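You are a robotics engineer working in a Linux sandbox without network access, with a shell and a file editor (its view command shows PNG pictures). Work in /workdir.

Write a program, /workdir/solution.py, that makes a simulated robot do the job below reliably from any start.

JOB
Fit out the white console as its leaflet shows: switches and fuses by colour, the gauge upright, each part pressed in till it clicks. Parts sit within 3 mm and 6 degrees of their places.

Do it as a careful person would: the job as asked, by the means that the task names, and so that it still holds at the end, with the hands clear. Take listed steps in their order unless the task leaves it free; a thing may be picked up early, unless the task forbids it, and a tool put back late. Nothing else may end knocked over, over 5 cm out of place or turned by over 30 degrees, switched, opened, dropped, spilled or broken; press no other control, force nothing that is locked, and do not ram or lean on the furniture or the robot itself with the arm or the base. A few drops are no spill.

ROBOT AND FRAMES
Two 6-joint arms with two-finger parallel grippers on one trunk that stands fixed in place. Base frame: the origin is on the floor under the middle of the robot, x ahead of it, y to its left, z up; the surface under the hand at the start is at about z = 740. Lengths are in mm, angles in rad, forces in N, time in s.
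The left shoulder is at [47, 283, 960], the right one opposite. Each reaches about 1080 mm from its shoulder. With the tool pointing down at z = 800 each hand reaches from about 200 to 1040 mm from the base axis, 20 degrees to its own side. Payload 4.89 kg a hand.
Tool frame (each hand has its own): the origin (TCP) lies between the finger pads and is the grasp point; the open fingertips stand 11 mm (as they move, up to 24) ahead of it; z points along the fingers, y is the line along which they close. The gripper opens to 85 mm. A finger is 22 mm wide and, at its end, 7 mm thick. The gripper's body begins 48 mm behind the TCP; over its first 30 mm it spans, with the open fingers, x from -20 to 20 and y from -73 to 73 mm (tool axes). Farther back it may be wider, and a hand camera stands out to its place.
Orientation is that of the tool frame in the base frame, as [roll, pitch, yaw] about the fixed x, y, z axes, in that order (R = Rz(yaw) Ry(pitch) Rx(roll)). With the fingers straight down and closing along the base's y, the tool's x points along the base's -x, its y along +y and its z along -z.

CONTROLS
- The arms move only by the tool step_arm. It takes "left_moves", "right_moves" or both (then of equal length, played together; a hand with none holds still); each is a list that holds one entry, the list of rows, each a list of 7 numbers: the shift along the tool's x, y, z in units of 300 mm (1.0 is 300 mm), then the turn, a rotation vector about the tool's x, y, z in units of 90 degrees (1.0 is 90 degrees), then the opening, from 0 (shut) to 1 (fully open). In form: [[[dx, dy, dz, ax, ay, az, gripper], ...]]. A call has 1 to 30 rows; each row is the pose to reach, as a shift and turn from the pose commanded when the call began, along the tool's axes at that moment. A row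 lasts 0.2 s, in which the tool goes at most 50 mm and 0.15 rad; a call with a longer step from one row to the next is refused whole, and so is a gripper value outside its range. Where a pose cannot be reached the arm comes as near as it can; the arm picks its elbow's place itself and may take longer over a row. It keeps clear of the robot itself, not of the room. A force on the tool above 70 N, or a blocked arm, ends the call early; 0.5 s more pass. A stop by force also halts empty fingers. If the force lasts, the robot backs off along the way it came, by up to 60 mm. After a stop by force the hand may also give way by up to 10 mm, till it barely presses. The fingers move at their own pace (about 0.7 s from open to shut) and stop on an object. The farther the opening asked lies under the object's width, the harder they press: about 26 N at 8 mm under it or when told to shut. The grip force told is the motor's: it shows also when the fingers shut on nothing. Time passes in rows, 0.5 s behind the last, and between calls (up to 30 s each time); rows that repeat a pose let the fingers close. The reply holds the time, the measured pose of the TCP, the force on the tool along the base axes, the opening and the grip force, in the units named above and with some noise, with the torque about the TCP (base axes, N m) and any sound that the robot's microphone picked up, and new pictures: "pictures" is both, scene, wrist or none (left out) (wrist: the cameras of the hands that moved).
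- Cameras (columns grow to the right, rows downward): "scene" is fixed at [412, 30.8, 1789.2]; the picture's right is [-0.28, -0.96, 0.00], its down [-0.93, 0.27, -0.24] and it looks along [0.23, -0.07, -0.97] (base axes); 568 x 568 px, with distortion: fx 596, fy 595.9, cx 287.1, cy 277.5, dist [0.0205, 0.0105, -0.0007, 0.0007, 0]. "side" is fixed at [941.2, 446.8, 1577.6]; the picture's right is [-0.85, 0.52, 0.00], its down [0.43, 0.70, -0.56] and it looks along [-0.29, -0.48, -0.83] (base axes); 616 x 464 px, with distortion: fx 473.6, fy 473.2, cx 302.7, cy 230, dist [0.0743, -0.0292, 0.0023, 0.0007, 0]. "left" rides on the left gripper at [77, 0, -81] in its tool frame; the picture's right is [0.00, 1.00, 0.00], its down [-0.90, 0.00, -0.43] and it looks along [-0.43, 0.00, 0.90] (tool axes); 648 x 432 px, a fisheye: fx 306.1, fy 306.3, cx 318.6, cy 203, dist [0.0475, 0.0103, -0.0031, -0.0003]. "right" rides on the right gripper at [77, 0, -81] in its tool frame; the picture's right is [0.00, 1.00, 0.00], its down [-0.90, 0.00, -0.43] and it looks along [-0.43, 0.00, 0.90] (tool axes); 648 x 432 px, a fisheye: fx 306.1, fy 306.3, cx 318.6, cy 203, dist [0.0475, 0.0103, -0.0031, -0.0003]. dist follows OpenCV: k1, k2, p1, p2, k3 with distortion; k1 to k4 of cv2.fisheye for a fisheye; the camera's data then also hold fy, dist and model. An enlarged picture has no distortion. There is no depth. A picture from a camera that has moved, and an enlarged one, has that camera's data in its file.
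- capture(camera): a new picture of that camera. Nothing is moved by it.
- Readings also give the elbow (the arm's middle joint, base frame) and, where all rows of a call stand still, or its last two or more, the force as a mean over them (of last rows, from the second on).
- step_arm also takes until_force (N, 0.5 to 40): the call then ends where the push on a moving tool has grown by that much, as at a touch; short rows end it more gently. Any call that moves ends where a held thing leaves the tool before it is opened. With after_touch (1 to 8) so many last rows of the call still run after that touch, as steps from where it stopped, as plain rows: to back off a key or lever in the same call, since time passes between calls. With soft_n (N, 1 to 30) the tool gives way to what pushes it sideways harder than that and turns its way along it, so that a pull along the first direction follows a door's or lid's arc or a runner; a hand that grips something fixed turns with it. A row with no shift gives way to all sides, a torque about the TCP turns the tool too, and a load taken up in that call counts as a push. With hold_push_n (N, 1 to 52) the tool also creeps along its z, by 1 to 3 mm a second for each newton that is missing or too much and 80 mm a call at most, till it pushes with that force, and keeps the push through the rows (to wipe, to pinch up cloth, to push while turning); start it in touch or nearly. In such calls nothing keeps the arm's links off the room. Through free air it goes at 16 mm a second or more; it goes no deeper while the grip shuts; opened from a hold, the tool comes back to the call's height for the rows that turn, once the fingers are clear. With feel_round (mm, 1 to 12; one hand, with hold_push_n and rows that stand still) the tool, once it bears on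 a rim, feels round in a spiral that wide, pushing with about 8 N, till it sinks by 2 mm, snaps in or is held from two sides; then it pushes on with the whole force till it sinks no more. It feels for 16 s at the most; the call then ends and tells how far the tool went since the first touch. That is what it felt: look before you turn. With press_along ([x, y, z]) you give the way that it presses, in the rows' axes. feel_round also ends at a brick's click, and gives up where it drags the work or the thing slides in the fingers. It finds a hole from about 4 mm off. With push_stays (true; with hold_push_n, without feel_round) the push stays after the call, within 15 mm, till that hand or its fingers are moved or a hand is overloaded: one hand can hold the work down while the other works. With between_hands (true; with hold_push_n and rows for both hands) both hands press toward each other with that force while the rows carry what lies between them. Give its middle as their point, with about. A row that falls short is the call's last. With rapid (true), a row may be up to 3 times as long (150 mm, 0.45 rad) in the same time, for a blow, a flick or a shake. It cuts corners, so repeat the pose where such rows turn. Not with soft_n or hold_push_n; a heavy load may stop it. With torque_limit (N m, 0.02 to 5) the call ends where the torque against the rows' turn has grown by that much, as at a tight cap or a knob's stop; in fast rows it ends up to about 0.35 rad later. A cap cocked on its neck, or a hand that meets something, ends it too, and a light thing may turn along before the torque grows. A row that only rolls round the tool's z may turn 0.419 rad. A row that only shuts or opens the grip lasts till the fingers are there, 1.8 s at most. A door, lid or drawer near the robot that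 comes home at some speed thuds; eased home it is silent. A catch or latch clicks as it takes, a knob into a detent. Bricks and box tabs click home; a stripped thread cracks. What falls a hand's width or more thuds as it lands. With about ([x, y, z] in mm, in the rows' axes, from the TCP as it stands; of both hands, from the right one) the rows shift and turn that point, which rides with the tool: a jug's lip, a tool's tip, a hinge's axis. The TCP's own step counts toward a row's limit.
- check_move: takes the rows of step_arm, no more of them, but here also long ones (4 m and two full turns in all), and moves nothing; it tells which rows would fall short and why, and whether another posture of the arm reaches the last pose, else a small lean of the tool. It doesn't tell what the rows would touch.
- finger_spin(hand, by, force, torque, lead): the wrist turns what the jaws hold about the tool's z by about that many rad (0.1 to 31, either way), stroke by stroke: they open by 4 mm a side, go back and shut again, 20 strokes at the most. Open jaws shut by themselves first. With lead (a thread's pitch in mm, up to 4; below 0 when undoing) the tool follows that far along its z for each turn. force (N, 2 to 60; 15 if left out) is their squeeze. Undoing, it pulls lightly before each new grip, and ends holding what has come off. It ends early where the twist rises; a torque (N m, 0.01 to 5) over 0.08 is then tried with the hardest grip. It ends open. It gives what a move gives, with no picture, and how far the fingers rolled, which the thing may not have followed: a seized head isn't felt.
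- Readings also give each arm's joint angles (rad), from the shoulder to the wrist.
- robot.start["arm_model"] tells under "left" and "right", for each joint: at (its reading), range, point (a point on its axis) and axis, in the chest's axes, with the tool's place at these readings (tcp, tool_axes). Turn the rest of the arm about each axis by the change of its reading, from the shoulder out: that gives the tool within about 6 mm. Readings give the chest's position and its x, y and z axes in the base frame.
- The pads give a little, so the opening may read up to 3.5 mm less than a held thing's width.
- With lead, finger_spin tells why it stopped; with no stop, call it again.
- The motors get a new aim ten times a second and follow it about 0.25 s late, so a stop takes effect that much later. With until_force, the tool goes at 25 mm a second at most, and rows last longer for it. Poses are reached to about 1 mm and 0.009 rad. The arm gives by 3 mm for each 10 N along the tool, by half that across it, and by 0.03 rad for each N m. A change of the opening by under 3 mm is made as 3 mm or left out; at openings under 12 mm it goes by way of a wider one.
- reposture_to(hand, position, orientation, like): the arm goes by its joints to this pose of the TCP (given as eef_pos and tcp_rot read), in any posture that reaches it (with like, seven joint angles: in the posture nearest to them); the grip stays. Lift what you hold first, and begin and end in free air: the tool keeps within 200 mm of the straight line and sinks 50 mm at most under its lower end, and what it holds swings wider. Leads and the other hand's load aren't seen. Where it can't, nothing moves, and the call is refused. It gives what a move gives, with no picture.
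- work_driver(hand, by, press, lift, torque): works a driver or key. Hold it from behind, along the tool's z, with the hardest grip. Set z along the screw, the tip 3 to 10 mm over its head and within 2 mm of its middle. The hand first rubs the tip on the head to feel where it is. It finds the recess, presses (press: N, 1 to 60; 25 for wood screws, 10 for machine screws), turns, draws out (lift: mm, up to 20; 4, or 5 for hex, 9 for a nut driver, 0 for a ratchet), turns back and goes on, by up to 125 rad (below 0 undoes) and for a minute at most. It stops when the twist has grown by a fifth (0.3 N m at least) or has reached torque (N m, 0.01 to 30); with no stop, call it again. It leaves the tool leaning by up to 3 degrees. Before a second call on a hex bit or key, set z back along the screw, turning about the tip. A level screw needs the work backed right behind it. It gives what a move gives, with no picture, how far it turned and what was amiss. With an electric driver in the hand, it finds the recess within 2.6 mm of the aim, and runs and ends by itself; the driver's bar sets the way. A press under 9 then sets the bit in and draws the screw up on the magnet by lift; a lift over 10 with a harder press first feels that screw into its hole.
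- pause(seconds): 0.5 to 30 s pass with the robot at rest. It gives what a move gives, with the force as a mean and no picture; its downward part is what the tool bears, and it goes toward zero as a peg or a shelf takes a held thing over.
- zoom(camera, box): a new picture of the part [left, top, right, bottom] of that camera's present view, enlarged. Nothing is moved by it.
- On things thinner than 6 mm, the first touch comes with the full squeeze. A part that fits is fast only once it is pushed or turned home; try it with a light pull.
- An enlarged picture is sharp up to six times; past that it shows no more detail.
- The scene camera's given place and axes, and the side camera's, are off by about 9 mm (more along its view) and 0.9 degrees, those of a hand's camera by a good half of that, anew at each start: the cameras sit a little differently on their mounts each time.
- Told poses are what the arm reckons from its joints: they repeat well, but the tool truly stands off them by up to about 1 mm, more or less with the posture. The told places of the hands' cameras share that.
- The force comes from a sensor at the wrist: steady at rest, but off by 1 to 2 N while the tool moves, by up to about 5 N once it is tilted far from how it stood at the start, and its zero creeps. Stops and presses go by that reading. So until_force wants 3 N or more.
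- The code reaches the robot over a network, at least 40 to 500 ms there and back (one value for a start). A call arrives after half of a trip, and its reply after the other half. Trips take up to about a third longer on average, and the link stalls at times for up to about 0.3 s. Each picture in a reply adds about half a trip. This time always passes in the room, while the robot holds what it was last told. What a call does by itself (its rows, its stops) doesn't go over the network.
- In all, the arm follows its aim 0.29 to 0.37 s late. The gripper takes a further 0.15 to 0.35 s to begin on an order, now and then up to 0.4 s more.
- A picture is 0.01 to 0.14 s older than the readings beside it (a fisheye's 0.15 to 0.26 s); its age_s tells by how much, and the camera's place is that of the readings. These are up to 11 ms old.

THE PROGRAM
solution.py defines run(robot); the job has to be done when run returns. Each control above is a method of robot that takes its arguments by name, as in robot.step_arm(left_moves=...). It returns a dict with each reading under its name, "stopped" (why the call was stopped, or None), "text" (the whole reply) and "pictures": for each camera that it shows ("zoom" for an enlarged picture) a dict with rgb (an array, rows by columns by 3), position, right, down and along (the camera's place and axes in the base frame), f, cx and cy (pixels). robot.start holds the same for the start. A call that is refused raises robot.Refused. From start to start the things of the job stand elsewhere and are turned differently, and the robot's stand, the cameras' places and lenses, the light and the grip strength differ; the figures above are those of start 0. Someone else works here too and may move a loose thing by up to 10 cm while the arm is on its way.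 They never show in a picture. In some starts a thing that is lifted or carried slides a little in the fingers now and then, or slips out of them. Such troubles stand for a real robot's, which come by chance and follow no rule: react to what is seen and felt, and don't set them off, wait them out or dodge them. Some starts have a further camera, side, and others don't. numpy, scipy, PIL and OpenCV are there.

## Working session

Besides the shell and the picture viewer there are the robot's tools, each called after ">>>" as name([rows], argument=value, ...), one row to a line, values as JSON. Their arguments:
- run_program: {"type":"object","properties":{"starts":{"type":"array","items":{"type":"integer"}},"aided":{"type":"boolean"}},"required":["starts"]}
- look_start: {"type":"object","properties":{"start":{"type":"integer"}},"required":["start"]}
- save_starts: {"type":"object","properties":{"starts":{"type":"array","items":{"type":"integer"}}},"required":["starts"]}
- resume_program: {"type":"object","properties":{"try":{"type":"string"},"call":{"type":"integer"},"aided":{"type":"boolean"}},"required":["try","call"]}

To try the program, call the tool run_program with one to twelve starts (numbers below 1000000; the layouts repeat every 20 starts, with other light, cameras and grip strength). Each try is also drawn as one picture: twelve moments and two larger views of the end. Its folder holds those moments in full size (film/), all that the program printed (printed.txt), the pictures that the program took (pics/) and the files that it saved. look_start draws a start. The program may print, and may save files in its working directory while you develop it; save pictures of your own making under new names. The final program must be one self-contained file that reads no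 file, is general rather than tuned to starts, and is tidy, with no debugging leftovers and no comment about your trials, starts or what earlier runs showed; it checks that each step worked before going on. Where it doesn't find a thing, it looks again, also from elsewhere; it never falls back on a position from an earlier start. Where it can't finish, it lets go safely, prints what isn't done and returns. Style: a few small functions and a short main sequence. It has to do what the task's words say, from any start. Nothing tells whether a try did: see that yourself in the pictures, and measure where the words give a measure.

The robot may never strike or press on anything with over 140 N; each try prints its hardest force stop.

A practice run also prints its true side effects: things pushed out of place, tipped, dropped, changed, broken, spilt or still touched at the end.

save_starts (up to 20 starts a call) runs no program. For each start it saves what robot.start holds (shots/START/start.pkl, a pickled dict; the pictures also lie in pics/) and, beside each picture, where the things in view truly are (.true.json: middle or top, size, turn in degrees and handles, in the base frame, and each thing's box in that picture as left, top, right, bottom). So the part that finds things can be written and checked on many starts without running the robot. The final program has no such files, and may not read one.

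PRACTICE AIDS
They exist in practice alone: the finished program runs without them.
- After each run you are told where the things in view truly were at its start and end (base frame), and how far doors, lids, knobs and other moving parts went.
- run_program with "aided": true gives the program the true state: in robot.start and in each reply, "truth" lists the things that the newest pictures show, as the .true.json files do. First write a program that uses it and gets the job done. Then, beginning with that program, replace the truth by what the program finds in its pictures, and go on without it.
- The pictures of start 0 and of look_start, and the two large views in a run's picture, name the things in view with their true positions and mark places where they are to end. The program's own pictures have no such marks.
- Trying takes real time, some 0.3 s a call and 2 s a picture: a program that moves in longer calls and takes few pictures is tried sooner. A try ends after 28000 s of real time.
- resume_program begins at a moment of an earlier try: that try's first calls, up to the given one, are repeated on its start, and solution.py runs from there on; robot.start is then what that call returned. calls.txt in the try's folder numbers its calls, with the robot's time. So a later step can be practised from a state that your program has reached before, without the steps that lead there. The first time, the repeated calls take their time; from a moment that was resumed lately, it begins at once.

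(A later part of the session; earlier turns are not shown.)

```bash
cd /workdir && cat dev/p0_head.py dev/p1_geo.py dev/p2_parts.py
```

```text
"""Fit out the helm console as its leaflet shows."""
import copy
import functools
import itertools
import math
import random
import re
from dataclasses import dataclass

import cv2
import numpy as np
from numpy.linalg import inv, norm
from scipy.spatial import ConvexHull
from scipy.spatial.transform import Rotation


# ---------------------------------------------------------------- geometry

def pose(rotation=None, place=(0, 0, 0)):
    T = np.eye(4)
    if rotation is not None:
        T[:3, :3] = rotation
    T[:3, 3] = place
    return T


def shift(x=0.0, y=0.0, z=0.0):
    return pose(None, (x, y, z))


def turn(axis, degrees):
    return pose(Rotation.from_euler(axis, degrees, degrees=True).as_matrix())


def spin(vector):
    return pose(Rotation.from_rotvec(vector).as_matrix())


def twist(x):
    """The pose given by a shift and a rotation vector."""
    return shift(*x[:3]) @ spin(x[3:6])


def untwist(T):
    return np.r_[T[:3, 3], Rotation.from_matrix(T[:3, :3]).as_rotvec()]


def about(point, motion):
    """The motion, with its centre moved to the point."""
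    return shift(*point) @ motion @ shift(*-np.asarray(point))


def apply(T, points):
    return np.asarray(points, float) @ T[:3, :3].T + T[:3, 3]


def unit(v):
    return v / (norm(v, axis=-1, keepdims=True) + 1e-12)


def angle(a, b):
    return math.degrees(math.acos(np.clip(unit(np.asarray(a, float)) @ unit(np.asarray(b, float)), -1, 1)))


def swing(a, b):
    """The rotation vector of the shortest turn from direction a to direction b."""
    return unit(np.cross(a, b)) * math.radians(angle(a, b))


def ramp(value, zero, one):
    return np.clip((value - zero) / (one - zero), 0, 1)


def grid(xs, ys):
    x, y = np.meshgrid(xs, ys)
    return np.stack([x, y, 0 * x], -1)


UP = np.array([0.0, 0.0, 1.0])
DOWN = turn("y", 180)


def tilted(heading, lean=0):
    """A tool that points down, turned to the heading and leaned about the line along which it closes."""
    return turn("z", heading) @ DOWN @ turn("y", lean)


def heading_of(direction):
    return math.degrees(math.atan2(direction[1], direction[0]))


class Solid:
    """A convex body of one paint."""

    def __init__(self, paint, points):
        hull = ConvexHull(points)
        self.paint = paint
        self.points = hull.points[hull.vertices]
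        self.planes = np.unique(hull.equations.round(4), axis=0)

    def depth(self, points):
        """How deep each point lies in the body (below zero outside)."""
        return -(points @ self.planes[:, :3].T + self.planes[:, 3]).max(1)

    def entry(self, eye, rays):
        """How far each ray from the eye runs till it meets the body (inf if it misses)."""
        slope = rays @ self.planes[:, :3].T + 1e-12
        t = -(self.planes[:, :3] @ eye + self.planes[:, 3]) / slope
        near = np.where(slope < 0, t, 0).max(1)
        return np.where(near < np.where(slope > 0, t, np.inf).min(1), near, np.inf)


def block(paint, *levels, x=0.0, y=0.0):
    """A body through rectangles given as (width, depth, z)."""
    return Solid(paint, [(x + i * w / 2, y + j * d / 2, z) for w, d, z in levels for i in (-1, 1) for j in (-1, 1)])


def lathe(paint, *levels, x=0.0, y=0.0):
    """A body through circles given as (diameter, z)."""
    turns = np.arange(28) * math.pi / 14
    return Solid(paint, [(x + d / 2 * math.cos(a), y + d / 2 * math.sin(a), z) for d, z in levels for a in turns])


def prism(paint, width, *outline):
    """A body of that width along x, with an outline given as (y, z)."""
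    return Solid(paint, [(i * width / 2, y, z) for y, z in outline for i in (-1, 1)])


class Thing:
    """Solids that keep together, and their place."""

    def __init__(self, solids, place=None):
        self.solids, self.pose = solids, place
        self.points = np.concatenate([s.points for s in solids])
        self.paints = np.array([s.paint for s in solids] + [""], object)
        self.middle = (self.points.min(0) + self.points.max(0)) / 2
        self.radius = norm(self.points - self.middle, axis=1).max()

    def cast(self, eye, rays, place=None):
        """For each ray, the index of the solid that it meets first (-1 for none) and the distance."""
        local = inv(self.pose if place is None else place)
        eye, rays = apply(local, eye), rays @ local[:3, :3].T
        near = norm(np.cross(self.middle - eye, rays), axis=1) < self.radius
        depth = np.full((len(self.solids), len(rays)), np.inf)
        if near.any():
            depth[:, near] = [s.entry(eye, rays[near]) for s in self.solids]
        return np.where(np.isfinite(depth.min(0)), depth.argmin(0), -1), depth.min(0)


# ---------------------------------------------------------------- the console and its parts

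@dataclass
class Kind:
    """A sort of part. Its frame sits under the stem, z runs up to the head."""
    shape: object           # makes the solids, given the part's colour
    height: float
    stem: float             # how much of it goes into the console
    head: tuple             # the grip on its head, closing along y: width, z of the fingertips
    ends: tuple             # the grip while it lies: axis to close along, width, z of the fingers' edge
    rest: float             # its tilt about that axis while it lies
    repeat: int = 180       # it looks the same after this turn (0: after any)


def fuse_shape(colour):
    blades = [block("metal", (3, 0.8, 0), (5.2, 0.8, 1.5), (5.2, 0.8, 6.5), x=x) for x in (-4.6, 4.6)]
    return [block(colour, (18.6, 4, 6.5), (18.6, 4, 16.8)), block(colour, (19, 5, 16.8), (19, 5, 19)), *blades]


def rocker_shape(colour):
    paddle = [prism(colour, 21.8, (0, 22.6), (0, 30.6), (s * 17.5, 34.2), (s * 19.5, 32.6), (s * 19.5, 22.6))
              for s in (-1, 1)]
    return [block("black", (17.6, 33.6, 0), (21, 36.3, 3), (21, 36.3, 20)),
            block("black", (22.4, 40.8, 20), (23.8, 42, 21.3), (22.4, 40.8, 22.6)), *paddle]


def barrel():
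    return lathe("black", (25.6, 0), (28.3, 2.5), (28.3, 20))


def gauge_shape(colour):
    def arc(paint, first, last, radii, y, z):
        turns = np.radians(np.arange(first, last + 1, 10))
        return Solid(paint, [(r * math.sin(a), y + r * math.cos(a), h) for a in turns for r in radii for h in (31, z)])

    return [barrel(), lathe("chrome", (37, 20), (37, 29.5), (34, 31)),
            arc(colour, -105, 105, [15.9], 0, 31.1), arc("grey", 105, 255, [15.9], 0, 31.1),
            *(arc(paint, a, b, (8.8, 12.8), -1, 31.2) for paint, a, b in
              (("red", -70, -30), ("green", -30, 0), ("green", 0, 40), ("red", 40, 70)))]


def outlet_shape(colour):
    return [barrel(), lathe(colour, (35.8, 20), (35.8, 31.3), (34.6, 32)), lathe("metal", (22.7, 32), (22.7, 32.1))]


def horn_shape(colour):
    return [barrel(), lathe(colour, (34.8, 20), (34.8, 28.3), (32, 29.7)), lathe(colour, (23, 29.7), (23, 33.5), (9, 35))]


def battery_shape(colour):
    return [lathe(colour, (33.2, 0), (36.2, 3), (36.2, 22)), lathe(colour, (48, 22), (48, 31), (45, 32.3)),
            lathe(colour, (22, 32.3), (22, 46.2), (20.6, 47)), lathe("black", (12.5, 47), (12.5, 47.1))]


def key_shape(colour):
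    return [lathe(colour, (8.1, 0), (10.8, 2.5), (10.8, 13)), lathe(colour, (18, 13), (18, 17)),
            block(colour, (16.6, 5.8, 17), (33.6, 5.8, 24.2), (33.6, 5.8, 33.3), (31, 5.8, 34.8))]


def cap_shape(colour):
    return [lathe(colour, (17.3, 0), (20.3, 2.4), (20.3, 8)), lathe(colour, (27, 8), (27, 18.1), (24, 19.5))]


FUSE = Kind(fuse_shape, 19, 11.8, (5, 14.3), ("x", 18.6, 11.3), 87)
ROCKER = Kind(rocker_shape, 34.2, 20, (39, 24), ("y", 36.3, 17.5), 84)
KEY = Kind(key_shape, 34.8, 13, (5.8, 21), ("x", 33.6, 36), 109)
GAUGE = Kind(gauge_shape, 31, 20, (37, 22.5), ("x", 28.3, 17), 76, repeat=360)
OUTLET = Kind(outlet_shape, 32, 20, (35.8, 23), ("x", 28.3, 17), 78, repeat=0)
HORN = Kind(horn_shape, 35, 20, (34.8, 22.5), ("x", 28.3, 17), 80, repeat=0)
BATTERY = Kind(battery_shape, 47, 22, (22, 35), ("x", 36.2, 19), 73, repeat=0)
CAP = Kind(cap_shape, 19.5, 8, (27, 10.5), ("x", 27, 16), 90, repeat=0)

# The console's frame lies on its top: x to the right, y away from the user.
CONSOLE_HEIGHT = 40
RACK_DEPTH = 8
COLUMNS = [-100 + 37 * i for i in range(5)]
SLOTS = [(x, -45, 23.3, 39) for x in COLUMNS] + [(x, 10, 21.9, 7.7) for x in COLUMNS]
BORES = [(-91, 58, 15.65), (-26, 58, 15.65), (39, 58, 15.65), (101, -6, 19.35)]
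FUSE_COLOURS = ("red", "purple", "blue", "yellow", "green")
ROCKER_COLOURS = ("green", "white", "red", "blue", "yellow")


class Part(Thing):
    """A part to be fitted, with its seat in the console's frame."""

    def __init__(self, name, kind, colour, place=None, host=None):
        super().__init__(kind.shape(colour))
        self.name, self.kind, self.colour, self.host = f"{colour} {name}", kind, colour, host
        self.seat = (host.seat @ shift(z=host.kind.height) if host else shift(*place)) @ shift(z=-kind.stem)
        self.fitted = False
        self.balks = 0              # how many goes in a row have left it where it was
        self.last_seen = np.zeros(3)

    @property
    def centre(self):
        return apply(self.pose, self.middle)

    def filling(self):
        """Points throughout its body."""
        spans = [np.linspace(a, b, int(14 * (b - a) / self.radius) + 2) for a, b in zip(self.points.min(0), self.points.max(0))]
        points = np.stack(np.meshgrid(*spans), -1).reshape(-1, 3)
        return points[np.any([solid.depth(points) > -0.55 for solid in self.solids], 0)]

    def resting(self, rotation):
        """The pose in which it rests, turned so, with its middle over the origin."""
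        T = rotation @ shift(*-self.middle)
        return shift(z=-apply(T, self.points)[:, 2].min()) @ T


def leaflet_steps():
    """The parts, in the steps of the leaflet."""
    left, middle, right, large = (bore[:2] for bore in BORES)
    outlet, battery = Part("outlet", OUTLET, "black", middle), Part("battery switch", BATTERY, "grey", large)
    return [[Part("fuse", FUSE, colour, (x, 10)) for colour, x in zip(FUSE_COLOURS, COLUMNS)],
            [Part("rocker", ROCKER, colour, (x, -45)) for colour, x in zip(ROCKER_COLOURS, COLUMNS)],
            [Part("gauge", GAUGE, "white", left), outlet, Part("horn button", HORN, "orange", right)],
            [battery],
            [Part("key", KEY, "red", host=battery), Part("cap", CAP, "blue", host=outlet)]]


def console_shape():
    """The console with its holes and labels, its frame, the key's holder and the next workplace's side."""
    return [block("white", (268, 178, -CONSOLE_HEIGHT), (268, 178, 0), y=6),
            block("wood", (300, 210, -CONSOLE_HEIGHT), (300, 210, -25), y=6),
            block("wood", (37, 37, -CONSOLE_HEIGHT), (37, 37, -23), x=294, y=-19),
            block("any", (300, 400, -CONSOLE_HEIGHT), (300, 400, 100), x=-595, y=280),
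            *(block("black", (w, d, -1), (w, d, 0.1), x=x, y=y) for x, y, w, d in SLOTS),
            *(lathe("black", (2 * r, -1), (2 * r, 0.1), x=x, y=y) for x, y, r in BORES),
            *(block(c, (25, 12, -1), (25, 12, 0.1), x=x, y=25) for c, x in zip(FUSE_COLOURS, COLUMNS))]


def rack_shape():
    return [block("wood", (200, 44, -20), (200, 44, -14)), block("wood", (200, 18, -20), (200, 18, 0)),
            *(block("black", (21, 6, -1), (21, 6, 0.1), x=x) for x in range(-80, 81, 40))]


def leaflet_shape():
    """A tent, in layers, with its frame on the middle of the front edge."""
    return [prism("any", 432, *((y, z) for z in (low, low + 10) for y in (0.58 * z, 196 - 0.17 * z)))
            for low in range(0, 260, 10)]
```

```bash
cd /workdir && cat dev/p3_view.py dev/p3x_find.py
```

```text
# ---------------------------------------------------------------- pictures

# The shades of each colour: the middle of the hue, how far it may be off, and the saturation that is enough.
HUES = {"red": [(1, 11, 0.42)], "orange": [(21, 7, 0.58)], "yellow": [(53, 10, 0.49), (45, 7, 0.78)],
        "green": [(130, 35, 0.35)], "blue": [(220, 16, 0.38)], "purple": [(272, 20, 0.32)]}


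def told_place(picture):
    return pose(np.transpose([picture[k] for k in ("right", "down", "along")]), picture["position"])


class View:
    """A picture, with the place of its camera and of the hand that carries it."""

    def __init__(self, picture, hand=None):
        self.picture = picture
        self.rgb = np.asarray(picture["rgb"], np.float32)
        self.hand = hand
        self.tool = hand.pose if hand else None
        self.grippers = [h.gripper() for h in (hand, hand.other)] if hand else []
        self.maps, self.glare = {}, 0.0

    @property
    def camera(self):
        return self.tool @ self.hand.mount if self.hand else told_place(self.picture)

    def pixels(self, points, camera=None):
        p = self.picture
        c = apply(inv(self.camera if camera is None else camera), points)
        off = norm(c[..., :2], axis=-1) + 1e-9
        r = np.arctan2(off, c[..., 2])
        if p.get("model") != "fisheye":
            r = np.tan(np.minimum(r, 1.4))
        k = p.get("dist", (0, 0))
        r = r * (1 + k[0] * np.minimum(r, 1.2) ** 2 + k[1] * np.minimum(r, 1.2) ** 4)
        return c[..., :2] * (r / off)[..., None] * p["f"] + (p["cx"], p["cy"])

    def rays(self, pixels):
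        """The lines of sight through these pixels of an enlarged picture."""
        p = self.picture
        flat = (np.asarray(pixels, float) - (p["cx"], p["cy"])) / p["f"]
        return unit(np.concatenate([flat, np.ones_like(flat[..., :1])], -1)) @ self.camera[:3, :3].T

    def ground(self, pixels, z):
        eye, rays = self.camera[:3, 3], self.rays(pixels)
        return eye + rays * (z - eye[2]) / np.minimum(rays[..., 2:], -0.05)

    def scale(self, point):
        """Pixels to the millimetre at that point."""
        return self.picture["f"] / max(apply(inv(self.camera), point)[2], 20)

    def tints(self):
        """Hue, saturation, and brightness as against the wood nearby."""
        hue, sat, value = cv2.split(cv2.cvtColor(cv2.GaussianBlur(self.rgb / self.hand.white, (0, 0), 0.8)
                                                 .astype(np.float32), cv2.COLOR_RGB2HSV))
        wood = ((abs(hue - 36) < 9) & (abs(sat - 0.36) < 0.15) & (value > 45)).astype(np.float32) + 1e-4
        total, share = (cv2.resize(cv2.GaussianBlur(cv2.resize(m, (40, 40), interpolation=cv2.INTER_AREA), (0, 0), 5),
                                   hue.shape[::-1]) for m in (wood * value, wood))
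        return hue, sat, value * (share + 0.01) / (total + 0.01 * 125)

    def likeness(self, paint):
        """How well each pixel goes with that paint, from 0 to 1."""
        if paint not in self.maps:
            hue, sat, light = self.tints
            if paint in HUES:
                like, pale = 0, ramp(light, 1.0, 1.3) * ramp(sat, 0.25, 0.17)
                for middle, span, least in HUES[paint]:
                    tinged = ramp(abs((hue - middle + 180) % 360 - 180), span + 4, span)
                    like = np.maximum(like, tinged * ramp(sat * np.clip(light, 1, 1.4), least - 0.12, least))
                    pale = np.maximum(pale, tinged * ramp(sat, 0.08, 0.16)) if least < 0.6 else pale
            else:
                pale = ramp(sat, 0.22, 0.14)
                like = {"metal": pale, "chrome": 0.85 + 0 * pale, "white": pale * ramp(light, 0.85, 1.2),
                        "grey": np.maximum(pale * ramp(light, 1.1, 0.9), ramp(light, 0.45, 0.3) / 2),
                        "black": np.maximum(pale * ramp(light, 0.8, 0.6), ramp(light, 0.45, 0.3))}[paint]
                pale = pale * (ramp(light, 0.4, 0.6) if paint == "white" else ramp(light, 1.3, 1.0))
            self.maps[paint] = np.maximum(like, self.glare * pale).astype(np.float32)
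        return self.maps[paint]

    def lenient(self):
        """The view for checking on a known part, where a colour may be washed out by glare."""
        view = copy.copy(self)
        view.maps, view.glare = {}, 0.7
        return view

    def inside(self, pixels, margin=2):
        return ((pixels > margin) & (pixels < np.array(self.rgb.shape[1::-1]) - 1 - margin)).all(-1)


def sample(image, pixels):
    pixels = np.asarray(pixels, np.float32)
    return cv2.remap(image, pixels[..., 0], pixels[..., 1], cv2.INTER_LINEAR, borderMode=cv2.BORDER_REPLICATE)


def across(pixels, normals, reach):
    """Steps, and the pixels at these steps, on short lines across an outline."""
    steps = np.linspace(-reach, reach, 25) * 12 / 10
    return steps, pixels[:, None] + normals[:, None] * steps[None, :, None]


def peaks(strength, steps):
    """Where each row of edge strengths is at its highest, and how high."""
    row, i = np.arange(len(strength)), np.clip(strength.argmax(1), 1, len(steps) - 2)
    a, b, c = strength[row, i - 1], strength[row, i], strength[row, i + 1]
    nudge = np.clip((a - c) / np.minimum(2 * (a - 2 * b + c), -1e-6), -1, 1)
    return steps[i] + nudge * (steps[1] - steps[0]), b


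def adjust(x, predict, wanted, weights, spread, slack):
    """One robust least-squares step that brings predict(x) to wanted; x is held near zero by its spread."""
    now = predict(x)
    J = np.stack([(predict(x + d) - now) * 1e4 for d in np.eye(len(x)) * 1e-4], 1)
    step = np.zeros(len(x))
    for _ in range(5):
        w = weights / (1 + ((wanted - now - J @ step) / slack) ** 2)
        step = np.linalg.solve(J.T @ (J * w[:, None]) + np.diag(spread ** -2.0),
                               J.T @ (w * (wanted - now)) - x / spread ** 2)
    return x + step


def best_match(view, plane, xs, ys, pattern, size, yaws, shades=None):
    """The best fit of a flat pattern to the picture on that plane: its score and its frame."""
    step = xs[1] - xs[0]
    image = sample(view.rgb.min(2) if shades is None else shades, view.pixels(apply(plane, grid(xs, ys))))
    span = np.arange(-size, size + step / 2, step)
    found = []
    for yaw in yaws:
        shade, mask = pattern(*np.moveaxis(apply(turn("z", -yaw), grid(span, span)), -1, 0)[:2])
        shade = cv2.GaussianBlur(shade.astype(np.float32), (0, 0), 0.8)
        score = cv2.matchTemplate(image, shade, cv2.TM_CCOEFF_NORMED, mask=mask.astype(np.float32))
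        _, top, _, (i, j) = cv2.minMaxLoc(np.where(abs(score) <= 1, score, 0))
        found.append((top, plane @ shift(xs[i] + size, ys[j] + size) @ turn("z", yaw)))
    return max(found, key=lambda f: f[0])


def console_pattern(x, y):
    holes = [(abs(x - a) < w / 2) & (abs(y - b) < d / 2) for a, b, w, d in SLOTS]
    holes += [np.hypot(x - a, y - b) < r for a, b, r in BORES]
    return ~np.any(holes, 0), (abs(x) < 125) & (abs(y) < 78)


def hole_edges():
    """Points on the rims of the console's holes, and the ways out of the holes there."""
    edges = [(x + s * w / 2, y + t * d, s, 0) for x, y, w, d in SLOTS for s in (-1, 1) for t in (-0.3, 0, 0.3)]
    edges += [(x + t * w, y + s * d / 2, 0, s) for x, y, w, d in SLOTS for s in (-1, 1) for t in (-0.3, 0, 0.3)]
    edges += [(x + r * math.cos(a), y + r * math.sin(a), math.cos(a), math.sin(a))
              for x, y, r in BORES for a in np.arange(20) * math.pi / 10]
    edges = np.array(edges)
    return np.c_[edges[:, :2], np.zeros(len(edges))], np.c_[edges[:, 2:], np.zeros(len(edges))]


def fit_console(views, console, mount, doubt):
    """Fit the console's place and the camera's mount to the rims seen: both, and the share of rims that fit."""
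    points, outward = hole_edges()
    spread = np.r_[30, 30, doubt, 0.001, 0.001, 0.1, 5, 5, 5, 0.02, 0.02, 0.02, 1]

    def pixels(x, at):
        return np.array([v.pixels(apply(console @ twist(x), at), v.tool @ mount @ twist(x[6:])) for v in views])

    x = np.zeros(13)
    for reach in (16, 14, 10, 7, 5, 4, 3, 3):
        at = pixels(x, points)
        along = unit(pixels(x, points + 0.1 * np.cross(UP, outward)) - at)
        normals = along[..., ::-1] * (-1, 1)
        found = []
        for view, u, n in zip(views, at, normals):
            steps, lines = across(u, n, reach)
            shade = sample(view.rgb.max(2), lines)
            offset, rise = peaks(shade[:, 4:] - shade[:, :-4], steps[2:-2])
            found.append((offset, (rise > 25) & view.inside(u)))
        offset, seen = np.concatenate(found, 1)
        x = adjust(x, lambda y: ((pixels(y, points) - at) * normals).sum(-1).ravel() + y[12],
                   offset, seen, spread, reach / 4)
    return console @ twist(x), mount @ twist(x[6:]), np.mean(seen * (abs(offset - x[12]) < 1.2))


# ---------------------------------------------------------------- finding the parts

# How far a pose may be off: along x, y and z, and about them.
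ON_TOP = (5, 5, 0.01, 1e-4, 1e-4, 0.3)
ANY_WAY = (5, 5, 5, 0.25, 0.25, 0.3)
IN_HAND = (0.6, 0.1, 1.5, 0.003, 0.03, 0.01)
ON_OFFER = (2, 2, 2, 0.02, 0.02, 0.02)
IN_SEAT = (1, 1, 0.01, 1e-4, 1e-4, 0.002)


def first_met(things, eye, rays):
    """For each ray, the paint of the first thing that it meets, and the distance."""
    paint, depth = np.full(len(rays), "", object), np.full(len(rays), np.inf)
    for thing in things:
        index, away = thing.cast(eye, rays)
        paint, depth = np.where(away < depth, thing.paints[index], paint), np.minimum(away, depth)
    return paint, depth


def outline(part, T, view, things):
    """Points of the part's outline that the view shows, in its frame: points, image normals and paints."""
    eye = view.camera[:3, 3]
    step = max(5.0, part.radius * view.scale(apply(T, part.middle)) / 14)
    found = []
    for k, solid in enumerate(part.solids):
        corners = view.pixels(apply(T, solid.points))
        hull = cv2.convexHull(corners.astype(np.float32), returnPoints=False)[:, 0]
        for a, b in zip(hull, np.roll(hull, -1)):
            count = int(norm(corners[b] - corners[a]) / step + 0.7)
            found += [(k, *(solid.points[a] + t * (solid.points[b] - solid.points[a])),
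                       *unit(corners[b] - corners[a])[::-1] * (1, -1)) for t in (np.arange(count) + 0.5) / max(count, 1)]
    found = np.array(found)
    paint, points, normals = part.paints[found[:, 0].astype(int)], found[:, 1:4], found[:, 4:]
    pixels, away = view.pixels(apply(T, points)), norm(apply(T, points) - eye, axis=1)
    inner, outer = view.rays(pixels - 1.5 * normals), view.rays(pixels + 3 * normals)
    beside, things = part.paints[part.cast(eye, outer, T)[0]], things + view.grippers
    behind, depth = first_met(things, eye, outer)
    keep = view.inside(pixels, 5) & (part.paints[part.cast(eye, inner, T)[0]] == paint)
    keep &= (part.cast(eye, view.rays(pixels), T)[1] > away - 0.5) & (first_met(things, eye, inner)[1] > away - 1)
    keep &= (depth > away - 1) & (np.where(beside == "", behind, beside) != paint)
    keep &= (paint != "chrome") & ((paint != "white") | (beside != "chrome"))
    keep &= (paint != "metal") | ((beside == "") & (behind != "black"))
    return points[keep], normals[keep], paint[keep]


def edge_offsets(view, pixels, normals, paints, reach):
    """How far off each point of an outline the picture has the edge of that paint, and how clearly."""
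    steps, lines = across(pixels, normals, reach)
    shade = np.sqrt(sample(view.rgb, lines))
    like = np.zeros(lines.shape[:2], np.float32)
    for paint in set(paints):
        like[paints == paint] = sample(view.likeness(paint), lines[paints == paint])
    fall = np.maximum(like[:, :-4] - like[:, 4:], 0)
    change = norm(shade[:, 4:] - shade[:, :-4], axis=2)
    offset, strength = peaks((0.15 * like[:, :-4] + fall) * change * (1 - 0.4 * (steps[2:-2] / reach) ** 2), steps[2:-2])
    return offset, np.minimum(strength / 1.5, 1)


def refine(part, T, views, things, spread, axes=None, reaches=(3.5, 2.5, 1.8, 1.2, 1, 1)):
    """Move the part's pose, within the spread along and about these axes, till its outline meets the views."""
    frame = pose(axes, apply(T, part.middle))
    x = np.zeros(6)

    def moved(x):
        return frame @ twist(x) @ inv(frame) @ T

    for reach in reaches:
        seen, offsets, weights = [], [], []
        for view in views:
            points, normals, paints = outline(part, moved(x), view, things)
            if len(points):
                scale = view.scale(frame[:3, 3])
                pixels = view.pixels(apply(moved(x), points))
                offset, weight = edge_offsets(view, pixels, normals, paints, max(reach * scale, 4))
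                seen.append((view, points, pixels, normals / scale))
                offsets.append(offset / scale)
                weights.append(weight * 4)
        if not seen:
            break
        x = adjust(x, lambda y: np.concatenate([((v.pixels(apply(moved(y), p)) - u) * n).sum(1) for v, p, u, n in seen]),
                   np.concatenate(offsets), np.concatenate(weights), np.array(spread, float), reach / 3)
    return moved(x)


class Patch:
    """The pixels round a spot in a view, for trying poses of a part against them."""

    def __init__(self, part, view, centre, scale, things, blob=None):
        span = np.linspace(-1, 1, 41) * part.radius * scale * (1.1 if blob is None else 1.6)
        pixels = (grid(span, span)[..., :2] + centre).reshape(-1, 2)
        self.pixels = pixels[view.inside(pixels, 0)]
        self.part, self.eye, self.rays = part, view.camera[:3, 3], view.rays(self.pixels)
        self.cover = first_met(things + view.grippers, self.eye, self.rays)[1]
        row, column = self.pixels.round().astype(int).T[::-1]
        self.like = np.array([view.likeness(s.paint)[row, column] for s in part.solids])
        self.blob = np.zeros(len(row), bool) if blob is None else blob[row, column]

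    def shown(self, T):
        index, depth = self.part.cast(self.eye, self.rays, T)
        return np.where(depth < self.cover, index, -1)

    def agreement(self, T):
        """How many pixels bear the pose out, and how many have a say."""
        index = self.shown(T)
        on = np.flatnonzero(index >= 0)
        return self.like[index[on], on].sum(), len(on) + (self.blob & (index < 0)).sum()


def quality(part, T, views, things):
    """How well the views bear the pose out, by paints and by edges: near 1 where it is right."""
    middle, counts, edges = apply(T, part.middle), [(0, 5)], [[0]]
    for view in views:
        centre, scale = view.pixels(middle), view.scale(middle)
        points, normals, paints = outline(part, T, view, things)
        if view.inside(centre) and len(points):
            counts.append(Patch(part, view, centre, scale, things).agreement(T))
            offset, weight = edge_offsets(view, view.pixels(apply(T, points)), normals, paints, max(1.5 * scale, 4))
            edges.append(ramp(weight, 0, 0.3) * ramp(abs(offset) / scale, 1.3, 0.6))
    good, count = np.sum(counts, 0)
    return good / count * np.concatenate(edges).mean() ** 0.5


def blobs(part, view, things, table):
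    """The spots of about the part's size that show its paints, and that no known thing accounts for."""
    for paint in (part.colour, "black")[:2 if part.colour == "white" else 1]:
        mask = (view.likeness(paint) > 0.5).astype(np.uint8)
        alike = ("any", paint, "black" if paint == "grey" else paint)
        for thing in things + view.grippers:
            for solid in thing.solids:
                if isinstance(thing, Part) or solid.paint in alike or thing in view.grippers:
                    corners = np.clip(view.pixels(apply(thing.pose, solid.points)), -3000, 3000).astype(np.int32)
                    cv2.fillConvexPoly(mask, cv2.convexHull(corners), 0)
                    cv2.polylines(mask, [cv2.convexHull(corners)], True, 0, 3)
        count, labels, stats, centres = cv2.connectedComponentsWithStats(
            cv2.morphologyEx(mask, cv2.MORPH_OPEN, np.ones((3, 3))))
        for i in range(1, count):
            scale = view.scale(view.ground(centres[i], table))
            size, area = stats[i, 2:4].max() / scale / part.radius, stats[i, 4] / (scale * part.radius) ** 2
            if 0.6 < size < 3 and area > 0.12 and view.inside(centres[i], part.radius * scale / 2):
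                yield paint, labels == i, centres[i], scale


def ways_to_rest(part, table, levels):
    """Groups of poses in which the part may be found on the table, or on or in a top at one of these levels."""
    kind, axis = part.kind, part.kind.ends[0]
    lies = [(np.eye(4), kind.repeat), (turn(axis, kind.rest), 360), (turn(axis, 180), kind.repeat % 360)]
    if kind in (FUSE, ROCKER):
        lies.append((turn("y", 90) if kind is FUSE else turn("x", 82), 360))
    rests = [(z, *lie) for z in [table] + [z for z in levels if z > table + 1] for lie in lies]
    rests += [(z - (RACK_DEPTH if kind is FUSE else kind.stem), np.eye(4), kind.repeat) for z in levels if z > table + 16]
    for z, lie, span in rests:
        yield [shift(z=z) @ turn("z", yaw) @ part.resting(lie) for yaw in range(0, span or 1, 15)]


def guesses(part, view, things, table, allowed):
    """Poses in which the part would account for a spot in the view, each with the share that agrees."""
    for paint, blob, centre, scale in blobs(part, view, things, table):
        if not allowed(view.ground(centre, table + 10)):
            continue
        patch = Patch(part, view, centre, scale, things, blob)
        ray = view.rays(centre[None])
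        bases = ([t for t in things if not isinstance(t, Part)], [t for t in things if getattr(t, "fitted", True)])
        levels = {patch.eye[2] + ray[0, 2] * first_met(base, patch.eye, ray)[1][0] for base in bases}
        for poses in ways_to_rest(part, table, levels):
            tried = []
            for T in poses:
                height = apply(T, part.middle)[2]
                spot = view.ground(centre, height)
                T = shift(*spot[:2]) @ T
                mine = part.paints[patch.shown(T)] == paint
                if mine.any():
                    T = shift(*spot - view.ground(patch.pixels[mine].mean(0), height)) @ T
                    good, count = patch.agreement(T)
                    tried.append((good / (count + 5), T))
            if tried:
                yield *max(tried, key=lambda t: t[0]), view


def search(part, views, things, table, allowed):
    """Poses of the part that one of the views bears out, the best first, each with its quality."""
    found = []
    ranked = sorted((g for view in views for g in guesses(part, view, things, table, allowed)), key=lambda g: -g[0])
    for share, T, view in ranked[:8]:
        if share > max(0.35, ranked[0][0] - 0.3):
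            T = refine(part, T, [view], things, ON_TOP, reaches=(5, 3, 1.8, 1.2))
            found.append((quality(part, T, [view], things) * usual(part, T, table), T))
    return sorted(found, key=lambda f: -f[0])


def lie(part, T):
    if T[2, 2] > 0.97:
        return "upright"
    if abs(T[2, 2]) < 0.7 and (part.kind.repeat != 180 or abs(T[2, "xy".index(part.kind.ends[0])]) < 0.7):
        return "lying"
    return "upset"


def usual(part, T, table):
    """A little less than 1 for a pose that is seldom met."""
    odd = lie(part, T) not in (("upright", "lying") if part.kind in (FUSE, ROCKER, KEY) else ("upright",))
    return 0.93 ** odd * 0.9 ** (apply(T, part.points)[:, 2].min() > table + 25)


def sunk(part, T, things, table):
    """How deep the part would reach into the table, or into a fixture beside its holes."""
    points = apply(T, part.points)
    depths = [table - points[:, 2]]
    for thing in things:
        if any(thing.paints == "wood"):
            local = apply(inv(thing.pose), points)
            in_hole = np.any([s.depth(local * (1, 1, 0)) > -2 for s in thing.solids if s.paint == "black"], 0)
            depths += [s.depth(local) * ~in_hole for s in thing.solids if s.paint != "any"]
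    return np.max(depths)


def settle(part, poses, views, things, table):
    """Of these poses, the one that the views together bear out best, and its quality. It may lean on something."""
    def worth(T):
        return quality(part, T, views, things) * usual(part, T, table) * ramp(sunk(part, T, things, table), 5, 2.5)

    found = []
    for T in poses:
        level = refine(part, T, views, things, ON_TOP)
        free = refine(part, T, views, things, ANY_WAY, reaches=(5, 3.5, 2.5, 1.8, 1.2, 1))
        found.append((worth(level), level))
        if angle(free[2, :3], level[2, :3]) > 8 or abs(apply(free, part.middle) - apply(level, part.middle))[2] > 2.2:
            found.append((worth(free) - (0.04 if part.kind is FUSE else 0.12), free))
    return max(found, key=lambda f: f[0])
```

```bash
cd /workdir && cat dev/p4_hand.py dev/p5_bench.py
```

```text
# ---------------------------------------------------------------- the hands

class Setback(Exception):
    """A step did not work out; the part has to be looked for afresh."""


def tip(gap):
    """How far the fingertips stand ahead of the TCP at that opening."""
    return float(np.interp(gap, (0, 10, 20, 30, 42, 60, 85), (23.9, 24.4, 24.3, 23.7, 22.2, 19.1, 11)))


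@functools.cache
def gripper_shape(gap):
    """The pads, their brackets, the links and the body of a gripper, in its tool frame."""
    def both(width, *outline):
        return [prism("black", width, *((s * (gap / 2 + y), tip(gap) + z) for y, z in outline)) for s in (-1, 1)]

    return [*both(22, (0, 0), (7.5, 0), (7.5, -37.5), (0, -37.5)), *both(15, (7, -5), (13.5, -7), (14.5, -36), (7, -36)),
            *both(39, (1, -38), (16, -36), (32, -47), (32, -85), (-8, -75)),
            block("black", (40, 128, -48), (76, 128, -78), (76, 76, -150))]


@functools.cache
def gripper_points(gap):
    """Points all over a gripper, its camera and its wrist."""
    solids = gripper_shape(gap) + [block("black", (64, 54, -66), (64, 54, -135), x=80),
                                   block("black", (110, 110, -150), (130, 130, -300))]
    return np.concatenate([np.linspace(a, b, 12) for s in solids for a, b in itertools.combinations(s.points, 2)])


class Hand:
    SHOULDER = (60, 420, 960)
    LONGEST = 806           # from shoulder to wrist, a little short of a straight arm
    ROLL = 2.95

    def __init__(self, robot, name):
        self.robot, self.name = robot, name
        self.side = 1 if name == "left" else -1
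        self.frame = np.eye(4)      # from what this arm reckons to the frame that both share
        self.load = self.hold = None    # the part in the fingers, and its pose in the tool frame
        self.read(robot.start)
        self.aim, self.opening = self.pose, min(self.gap, 85)
        self.lens = robot.start["pictures"][name]
        self.mount = inv(self.pose) @ told_place(self.lens)
        self.white = np.ones(3)
        self.snapped = False

    def read(self, reply):
        self.pose = self.frame @ pose(Rotation.from_euler("xyz", reply[self.name + "_tcp_rot"]).as_matrix(),
                                      reply[self.name + "_eef_pos"])
        self.gap = reply[self.name + "_finger_gap"]
        self.force = np.array(reply[self.name + "_force"])
        if self.load:
            self.load.pose = self.pose @ self.hold

    def tip_height(self):
        """The height of the lower fingertip, were the arm not giving way."""
        return apply(self.pose, (0, 0, tip(self.gap)))[2]

    def gripper(self):
        return Thing(gripper_shape(round(self.gap)), self.pose)

    def posture(self, T):
        """The bearing of the arm's plane, the roll of the wrist and the stretch of the arm at a pose."""
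        wrist = T[:3, 3] - 242 * T[:3, 2] - np.multiply(self.SHOULDER, (1, self.side, 1))
        bearing = math.atan2(wrist[1], wrist[0]) + self.side * math.asin(min(1, 134 / norm(wrist[:2])))
        normal = np.array([-math.sin(bearing), math.cos(bearing), 0])
        fore = wrist - 100 * unit(np.cross(T[:3, 2], normal))
        return bearing, math.atan2(normal @ T[:3, 0], normal @ T[:3, 1]), norm(fore - normal * (fore @ normal))

    def reaches(self, T):
        _, roll, stretch = self.posture(T)
        return abs(roll) < self.ROLL and 230 < stretch < self.LONGEST

    def leaned(self, T, point):
        """The pose, leaned outward about the point as far as the arm needs to get there."""
        bearing = self.posture(T)[0]
        for lean in np.radians(np.arange(0, 31, 2)):
            leaning = about(point, spin(lean * np.array([math.sin(bearing), -math.cos(bearing), 0]))) @ T
            if self.posture(leaning)[2] < self.LONGEST - 4:
                break
        return leaning

    def path(self, start, goal, step=40):
        """Poses from start to goal, turning the way round that the wrist allows."""
        def numbers(T):
            lean = swing(-UP, T[:3, 2])
            level = spin(-lean) @ T @ DOWN
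            bearing, roll, _ = self.posture(T)
            heading = math.atan2(level[1, 0], level[0, 0])
            return np.r_[T[:3, 3], lean, bearing - roll + math.remainder(heading - bearing + roll, 2 * math.pi)]

        a, b = numbers(start), numbers(goal)
        count = math.ceil(max(1, norm((b - a)[:3]) / step, (norm((b - a)[3:6]) + abs(b[6] - a[6])) / 0.135))
        return [twist(c) @ spin(UP * c[6]) @ DOWN for c in np.linspace(a, b, count + 1)[1:]]

    def send(self, poses, **options):
        """Play the poses in one call and keep track of what is now commanded."""
        rows = [[*(untwist(inv(self.aim) @ T) / np.repeat((300, math.pi / 2), 3)).tolist(), self.opening / 85]
                for T in poses]
        reply = self.robot.step_arm(**{self.name + "_moves": [rows]}, **options)
        self.read(reply)
        for sound in re.findall("snap|pop", "".join(re.findall("^heard:.*", reply["text"], re.M))):
            self.snapped = sound == "snap"
        way = unit(poses[-1][:3, 3] - self.aim[:3, 3])
        if reply["stopped"] and "until_force" in options:
            last = min(poses, key=lambda T: norm((T - self.pose)[:3, 3]))
            self.aim = shift(*way * (way @ (self.pose - last)[:3, 3])) @ last
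        else:
            self.aim = self.pose if reply["stopped"] or "hold_push_n" in options else poses[-1]
        if self.load and "left the tool" in (reply["stopped"] or ""):
            raise Setback("it has slipped out of the fingers")
        return reply

    def follow(self, poses):
        """Move through free air and come to rest on the last pose."""
        goal = poses[-1]
        for _ in range(3):
            poses = poses + [goal] * 2
            for i in range(0, len(poses), 22):
                stopped = self.send(poses[i:i + 22])["stopped"]
                if stopped:
                    raise Setback(stopped)
            miss = untwist(inv(goal) @ self.pose)
            if norm(miss[:3]) < 1.3 and norm(miss[3:]) < 0.014:
                self.aim = goal @ twist(0.3 * miss)
                return
            self.aim = self.pose
            poses = self.path(self.pose, goal)
        if norm(miss[:3]) > 4:
            raise Setback(f"the {self.name} hand does not get to its pose")

    def move(self, *goals, step=40):
        starts = (self.aim, *goals)
        self.follow([T for start, goal in zip(starts, goals) for T in self.path(start, goal, step) + [goal]][:-1])

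    def push(self, goal, force, slow):
        """Move straight to the goal, the last stretch slowly; tells whether that force ended the move."""
        way = goal[:3, 3] - self.aim[:3, 3]
        near = shift(*-unit(way) * min(slow, norm(way))) @ goal
        poses = self.path(self.aim, near, max(5, norm(way) / 14)) + self.path(near, goal, max(1.2, slow / 12))
        return bool(self.send(poses + [goal] * 2, until_force=force)["stopped"])

    def feel(self, goal, slow):
        """Move gently to the goal; tells whether something was met, that is, twice at one place."""
        for _ in range(8):
            before = self.pose
            if not self.push(goal, 4, slow):
                return False
            if norm((self.pose - before)[:3, 3]) < 1.5:
                break
        return True

    def ease(self):
        """Take a downward push off the work."""
        self.send([shift(z=max(0, self.pose[2, 3] - self.aim[2, 3] + 0.5)) @ self.aim])

    def grip(self, opening):
        self.opening = min(opening, 85)
        self.send([self.aim])

    def look(self, point, radius):
        """An enlarged picture of what lies within the radius of the point."""
        whole = View(self.lens, self)
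        size = np.array(whole.rgb.shape[1::-1])
        half = np.clip(self.lens["f"] * math.atan2(radius, norm(point - whole.camera[:3, 3])), 54, size[1] / 2)
        middle = np.clip(whole.pixels(point), half, size - half)
        reply = self.robot.zoom(camera=self.name, box=[*(middle - half).tolist(), *(middle + half).tolist()])
        return View(reply["pictures"]["zoom"], self)

    def stance(self, point, heading, slant, distance, lean=0):
        """The pose from which the camera sees the point at that slant, with the fingers leaning by lean."""
        sight = turn("y", -slant)[:3, :3] @ UP * distance
        camera = shift(*point) @ turn("z", heading) @ shift(*sight)
        return self.leaned(camera @ turn("y", -lean) @ DOWN @ shift(*-self.mount[:3, 3]), point)


# ---------------------------------------------------------------- the bench

class Heights:
    """How high the things stand over the table, each grown sideways by the margin."""
    CORNER = np.array([100, -1000])

    def __init__(self, things, floor, margin):
        self.map = np.full((2000, 1400), floor, np.float32)
        bodies = [apply(thing.pose, solid.points) for thing in things for solid in thing.solids]
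        for points in sorted(bodies, key=lambda p: p[:, 2].max()):
            corners = ((points[:, :2] - self.CORNER) * 8).astype(np.int32)
            cv2.fillConvexPoly(self.map, cv2.convexHull(corners), max(floor, points[:, 2].max()), shift=3)
        self.map = cv2.dilate(self.map, np.ones((2 * margin + 1,) * 2))

    def under(self, points):
        x, y = np.moveaxis(np.clip((points[..., :2] - self.CORNER).round().astype(int), 0, (1399, 1999)), -1, 0)
        return self.map[y, x]

    def clearance(self, T, points):
        points = apply(T, points)
        return (points[:, 2] - self.under(points)).min()


class Bench:
    """The hands, and what is known of the things on the table."""

    def __init__(self, robot):
        self.robot = robot
        self.hands = left, right = Hand(robot, "left"), Hand(robot, "right")
        left.other, right.other = right, left
        self.steps = leaflet_steps()
        self.parts = [part for step in self.steps for part in step]
        self.console = Thing(console_shape())
        self.rack, self.leaflet = Thing(rack_shape()), Thing(leaflet_shape())
        self.table = 740.0

    def things(self, but=None):
        return [t for t in (self.console, self.rack, self.leaflet, *self.parts) if t is not but and t.pose is not None]

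    def within(self, point, margin=90):
        """Whether the point lies in this workplace, or no more than the margin outside."""
        x, y, _ = apply(inv(self.console.pose), point)
        return abs(x - 45) < 490 + margin and abs(y + 10) < 360 + margin

    def travel(self, hand, goal):
        """Go up as far as the things on the way require, across, and down to the goal."""
        heights = Heights(self.things(hand.load), self.table + 42, 8)
        points = np.concatenate([gripper_points(round(gap)) for gap in (hand.gap, hand.gap if hand.load else hand.opening)])
        if hand.load:
            points = np.concatenate([points, apply(hand.hold, hand.load.points)])
        level = max(T[2, 3] + 12 - heights.clearance(T, points) for T in [hand.aim] + hand.path(hand.aim, goal, 12))
        raised = [shift(z=level - T[2, 3]) @ T for T in (hand.aim, goal) if T[2, 3] < level]
        hand.move(*(T if hand.reaches(T) else hand.leaned(T, T[:3, 3]) for T in raised), goal)

    def park(self, hand):
        home = shift(430, 430 * hand.side, 1000) @ DOWN
        if norm((hand.aim - home)[:3, 3]) > 20:
            self.travel(hand, home)

    def room(self, points, but):
        """How far each point lies from the nearest thing."""
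        heights = Heights(self.things(but), self.table, 0)
        heights.map = cv2.distanceTransform((heights.map < self.table + 1).astype(np.uint8), cv2.DIST_L2, 3)
        return heights.under(points)

    def free_spots(self, part, count):
        """The places in front of the console that have the most room for the part."""
        spots = apply(self.console.pose, grid(np.arange(-220, 221, 10.0), np.arange(-270, -159, 10.0))).reshape(-1, 3)
        worth = np.minimum(self.room(spots, part), 90) - 0.12 * abs(spots[:, 1]) - 0.3 * abs(spots[:, 0] - 480)
        chosen = []
        for _ in range(count):
            chosen.append(np.r_[spots[worth.argmax(), :2], self.table])
            worth[norm((spots - chosen[-1])[:, :2], axis=1) < 50] = -np.inf
        return chosen


def locate_console(bench):
    """A rough place of the console, from the start pictures or else from a look round."""
    def match(picture):
        return best_match(View(picture), shift(z=bench.table + CONSOLE_HEIGHT), np.arange(300, 1100, 2.5),
                          np.arange(-600, 600, 2.5), console_pattern, 130, range(-135, -44, 3))

    score, console = max((match(bench.robot.start["pictures"][name]) for name in ("scene", "left", "right")),
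                         key=lambda m: m[0])
    for hand in bench.hands:
        hand.move(shift(z=max(0, 1000 - hand.aim[2, 3])) @ hand.aim)
        bench.park(hand)
    for hand, x in itertools.product(bench.hands, (600, 750)):
        if score < 0.7:
            hand.move(hand.stance(np.array([x, 100 * hand.side, 780]), 0, 20, 400))
            score, console = match(bench.robot.capture(camera=hand.name)["pictures"][hand.name])
            bench.park(hand)
    if score < 0.7:
        raise Setback("the console is not to be seen")
    return console


def calibrate(hand, console, distance):
    """Look at the console from four sides and touch it, to learn the camera's mount; gives the console's place."""
    middle, views = console[:3, 3], []
    bearing = math.degrees(hand.posture(shift(*middle) @ DOWN)[0])
    for heading, slant, lean, aside in ((0, 45, 25, 70), (80, 22, 0, -70), (165, 5, -15, -70), (-80, 22, 0, 70)):
        spot = middle + aside * turn("z", bearing + heading)[:3, 1]
        hand.move(hand.stance(spot, bearing + heading, slant, distance, lean))
        views.append(hand.look(middle, 150))
    span = np.arange(-190, 190, 2.0)
    _, console = best_match(views[1], console, span, span, console_pattern, 130, range(-4, 5))
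    console, hand.mount, share = fit_console(views, console, hand.mount, 30)
    if share < 0.6:
        raise Setback(f"the {hand.name} camera does not see the console's holes clearly")
    plain = apply(console, grid(np.arange(65, 115, 5.0), np.arange(20, 45, 5.0)))
    shades = np.concatenate([sample(v.rgb, v.pixels(plain)).reshape(-1, 3) for v in views])
    shades = shades[np.argsort(shades.max(1))[:len(shades) // 2]]
    hand.white = np.median(shades / shades.mean(1, keepdims=True), 0)
    touch = shift(*apply(console, (-7, -10, tip(0)))) @ DOWN
    hand.opening = 0
    hand.move(shift(z=70) @ touch, shift(z=12) @ touch)
    if hand.feel(shift(z=-4) @ touch, 9):
        console[2, 3] = hand.tip_height()
        console, hand.mount, _ = fit_console(views, console, hand.mount, 0.01)
    hand.move(shift(z=70) @ touch)
    return console


def rack_pattern(x, y):
    return (abs((x + 20) % 40 - 20) > 10.5) | (abs(y) > 3), (abs(x) < 98) & (abs(y) < 8)


def corner_pattern(x, y):
    return (x > 0) & (y > 0), (abs(y) < 24) & (x > -70)


def locate_fixtures(bench, view):
    """Find the fuse rack and the leaflet in a view of the table's left."""
    console = bench.console.pose
    score, rack = best_match(view, console @ shift(z=-20), np.arange(-560, -60, 1.0), np.arange(-200, 350, 1.0),
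                             rack_pattern, 102, range(-30, 31, 2))
    if score > 0.45:
        bench.rack.pose = rack
    score, corner = best_match(view, console @ shift(z=-CONSOLE_HEIGHT), np.arange(-470, 60, 2.0),
                               np.arange(-20, 400, 2.0), corner_pattern, 150, range(-8, 9, 2), view.likeness("metal"))
    if score > 0.6:
        bench.leaflet.pose = corner @ shift(210)


def survey(bench, hands, aside=0):
    """Look over these hands' sides of the table and bring the places of the loose parts up to date."""
    views = []
    for hand in hands:
        bench.park(hand.other)
        hand.opening = 85
        for y in (150, -150):
            spot = np.array([-220 * hand.side, y, -CONSOLE_HEIGHT])
            bench.travel(hand, hand.stance(apply(bench.console.pose, spot + (aside, 0, 0)), aside / 2, 13, 390))
            views += [hand.look(apply(bench.console.pose, spot + (x, 0, 0)), 190) for x in (-115, 115)]
            if hand.side > 0 and y > 0:
                locate_fixtures(bench, hand.look(apply(bench.console.pose, spot - (20, 40, 0)), 260))
    loose = [part for part in bench.parts if not part.fitted]
    for part in loose:
        if part.pose is not None and any(v.inside(v.pixels(part.centre), 30) for v in views):
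            things = bench.things(part)
            if max(quality(part, refine(part, part.pose, [v], things, ON_TOP), [v], things) for v in views
                   if v.inside(v.pixels(part.centre), 30)) < 0.6:
                part.pose = None
    for part in sorted(loose, key=lambda p: (p.kind is FUSE, p.colour not in HUES, p.colour == "black", -p.radius)):
        if part.pose is None:
            found = search(part, views, bench.things(part), bench.table, lambda p: bench.within(p, abs(aside)))
            part.pose = found[0][1] if found and found[0][0] > 0.35 else None


def get_ready(bench, distance):
    """Find the console, bring both arms into one frame, and look over the table."""
    console = locate_console(bench)
    for hand in bench.hands:
        console = calibrate(hand, console, distance)
        log(hand.name, untwist(console), untwist(hand.mount) * (1, 1, 1, 100, 100, 100))
        if bench.console.pose is None:
            bench.console.pose, bench.table = console, console[2, 3] - CONSOLE_HEIGHT
        offset = shift(*(bench.console.pose - console)[:3, 3])
        hand.frame, hand.pose, hand.aim = offset @ hand.frame, offset @ hand.pose, offset @ hand.aim
        bench.park(hand)
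    survey(bench, bench.hands[::-1])
    for aside in (-60, 60):
        if bench.rack.pose is None or bench.leaflet.pose is None:
            survey(bench, bench.hands[:1], aside)
    if bench.leaflet.pose is None:
        raise Setback("the leaflet is not to be seen")
```

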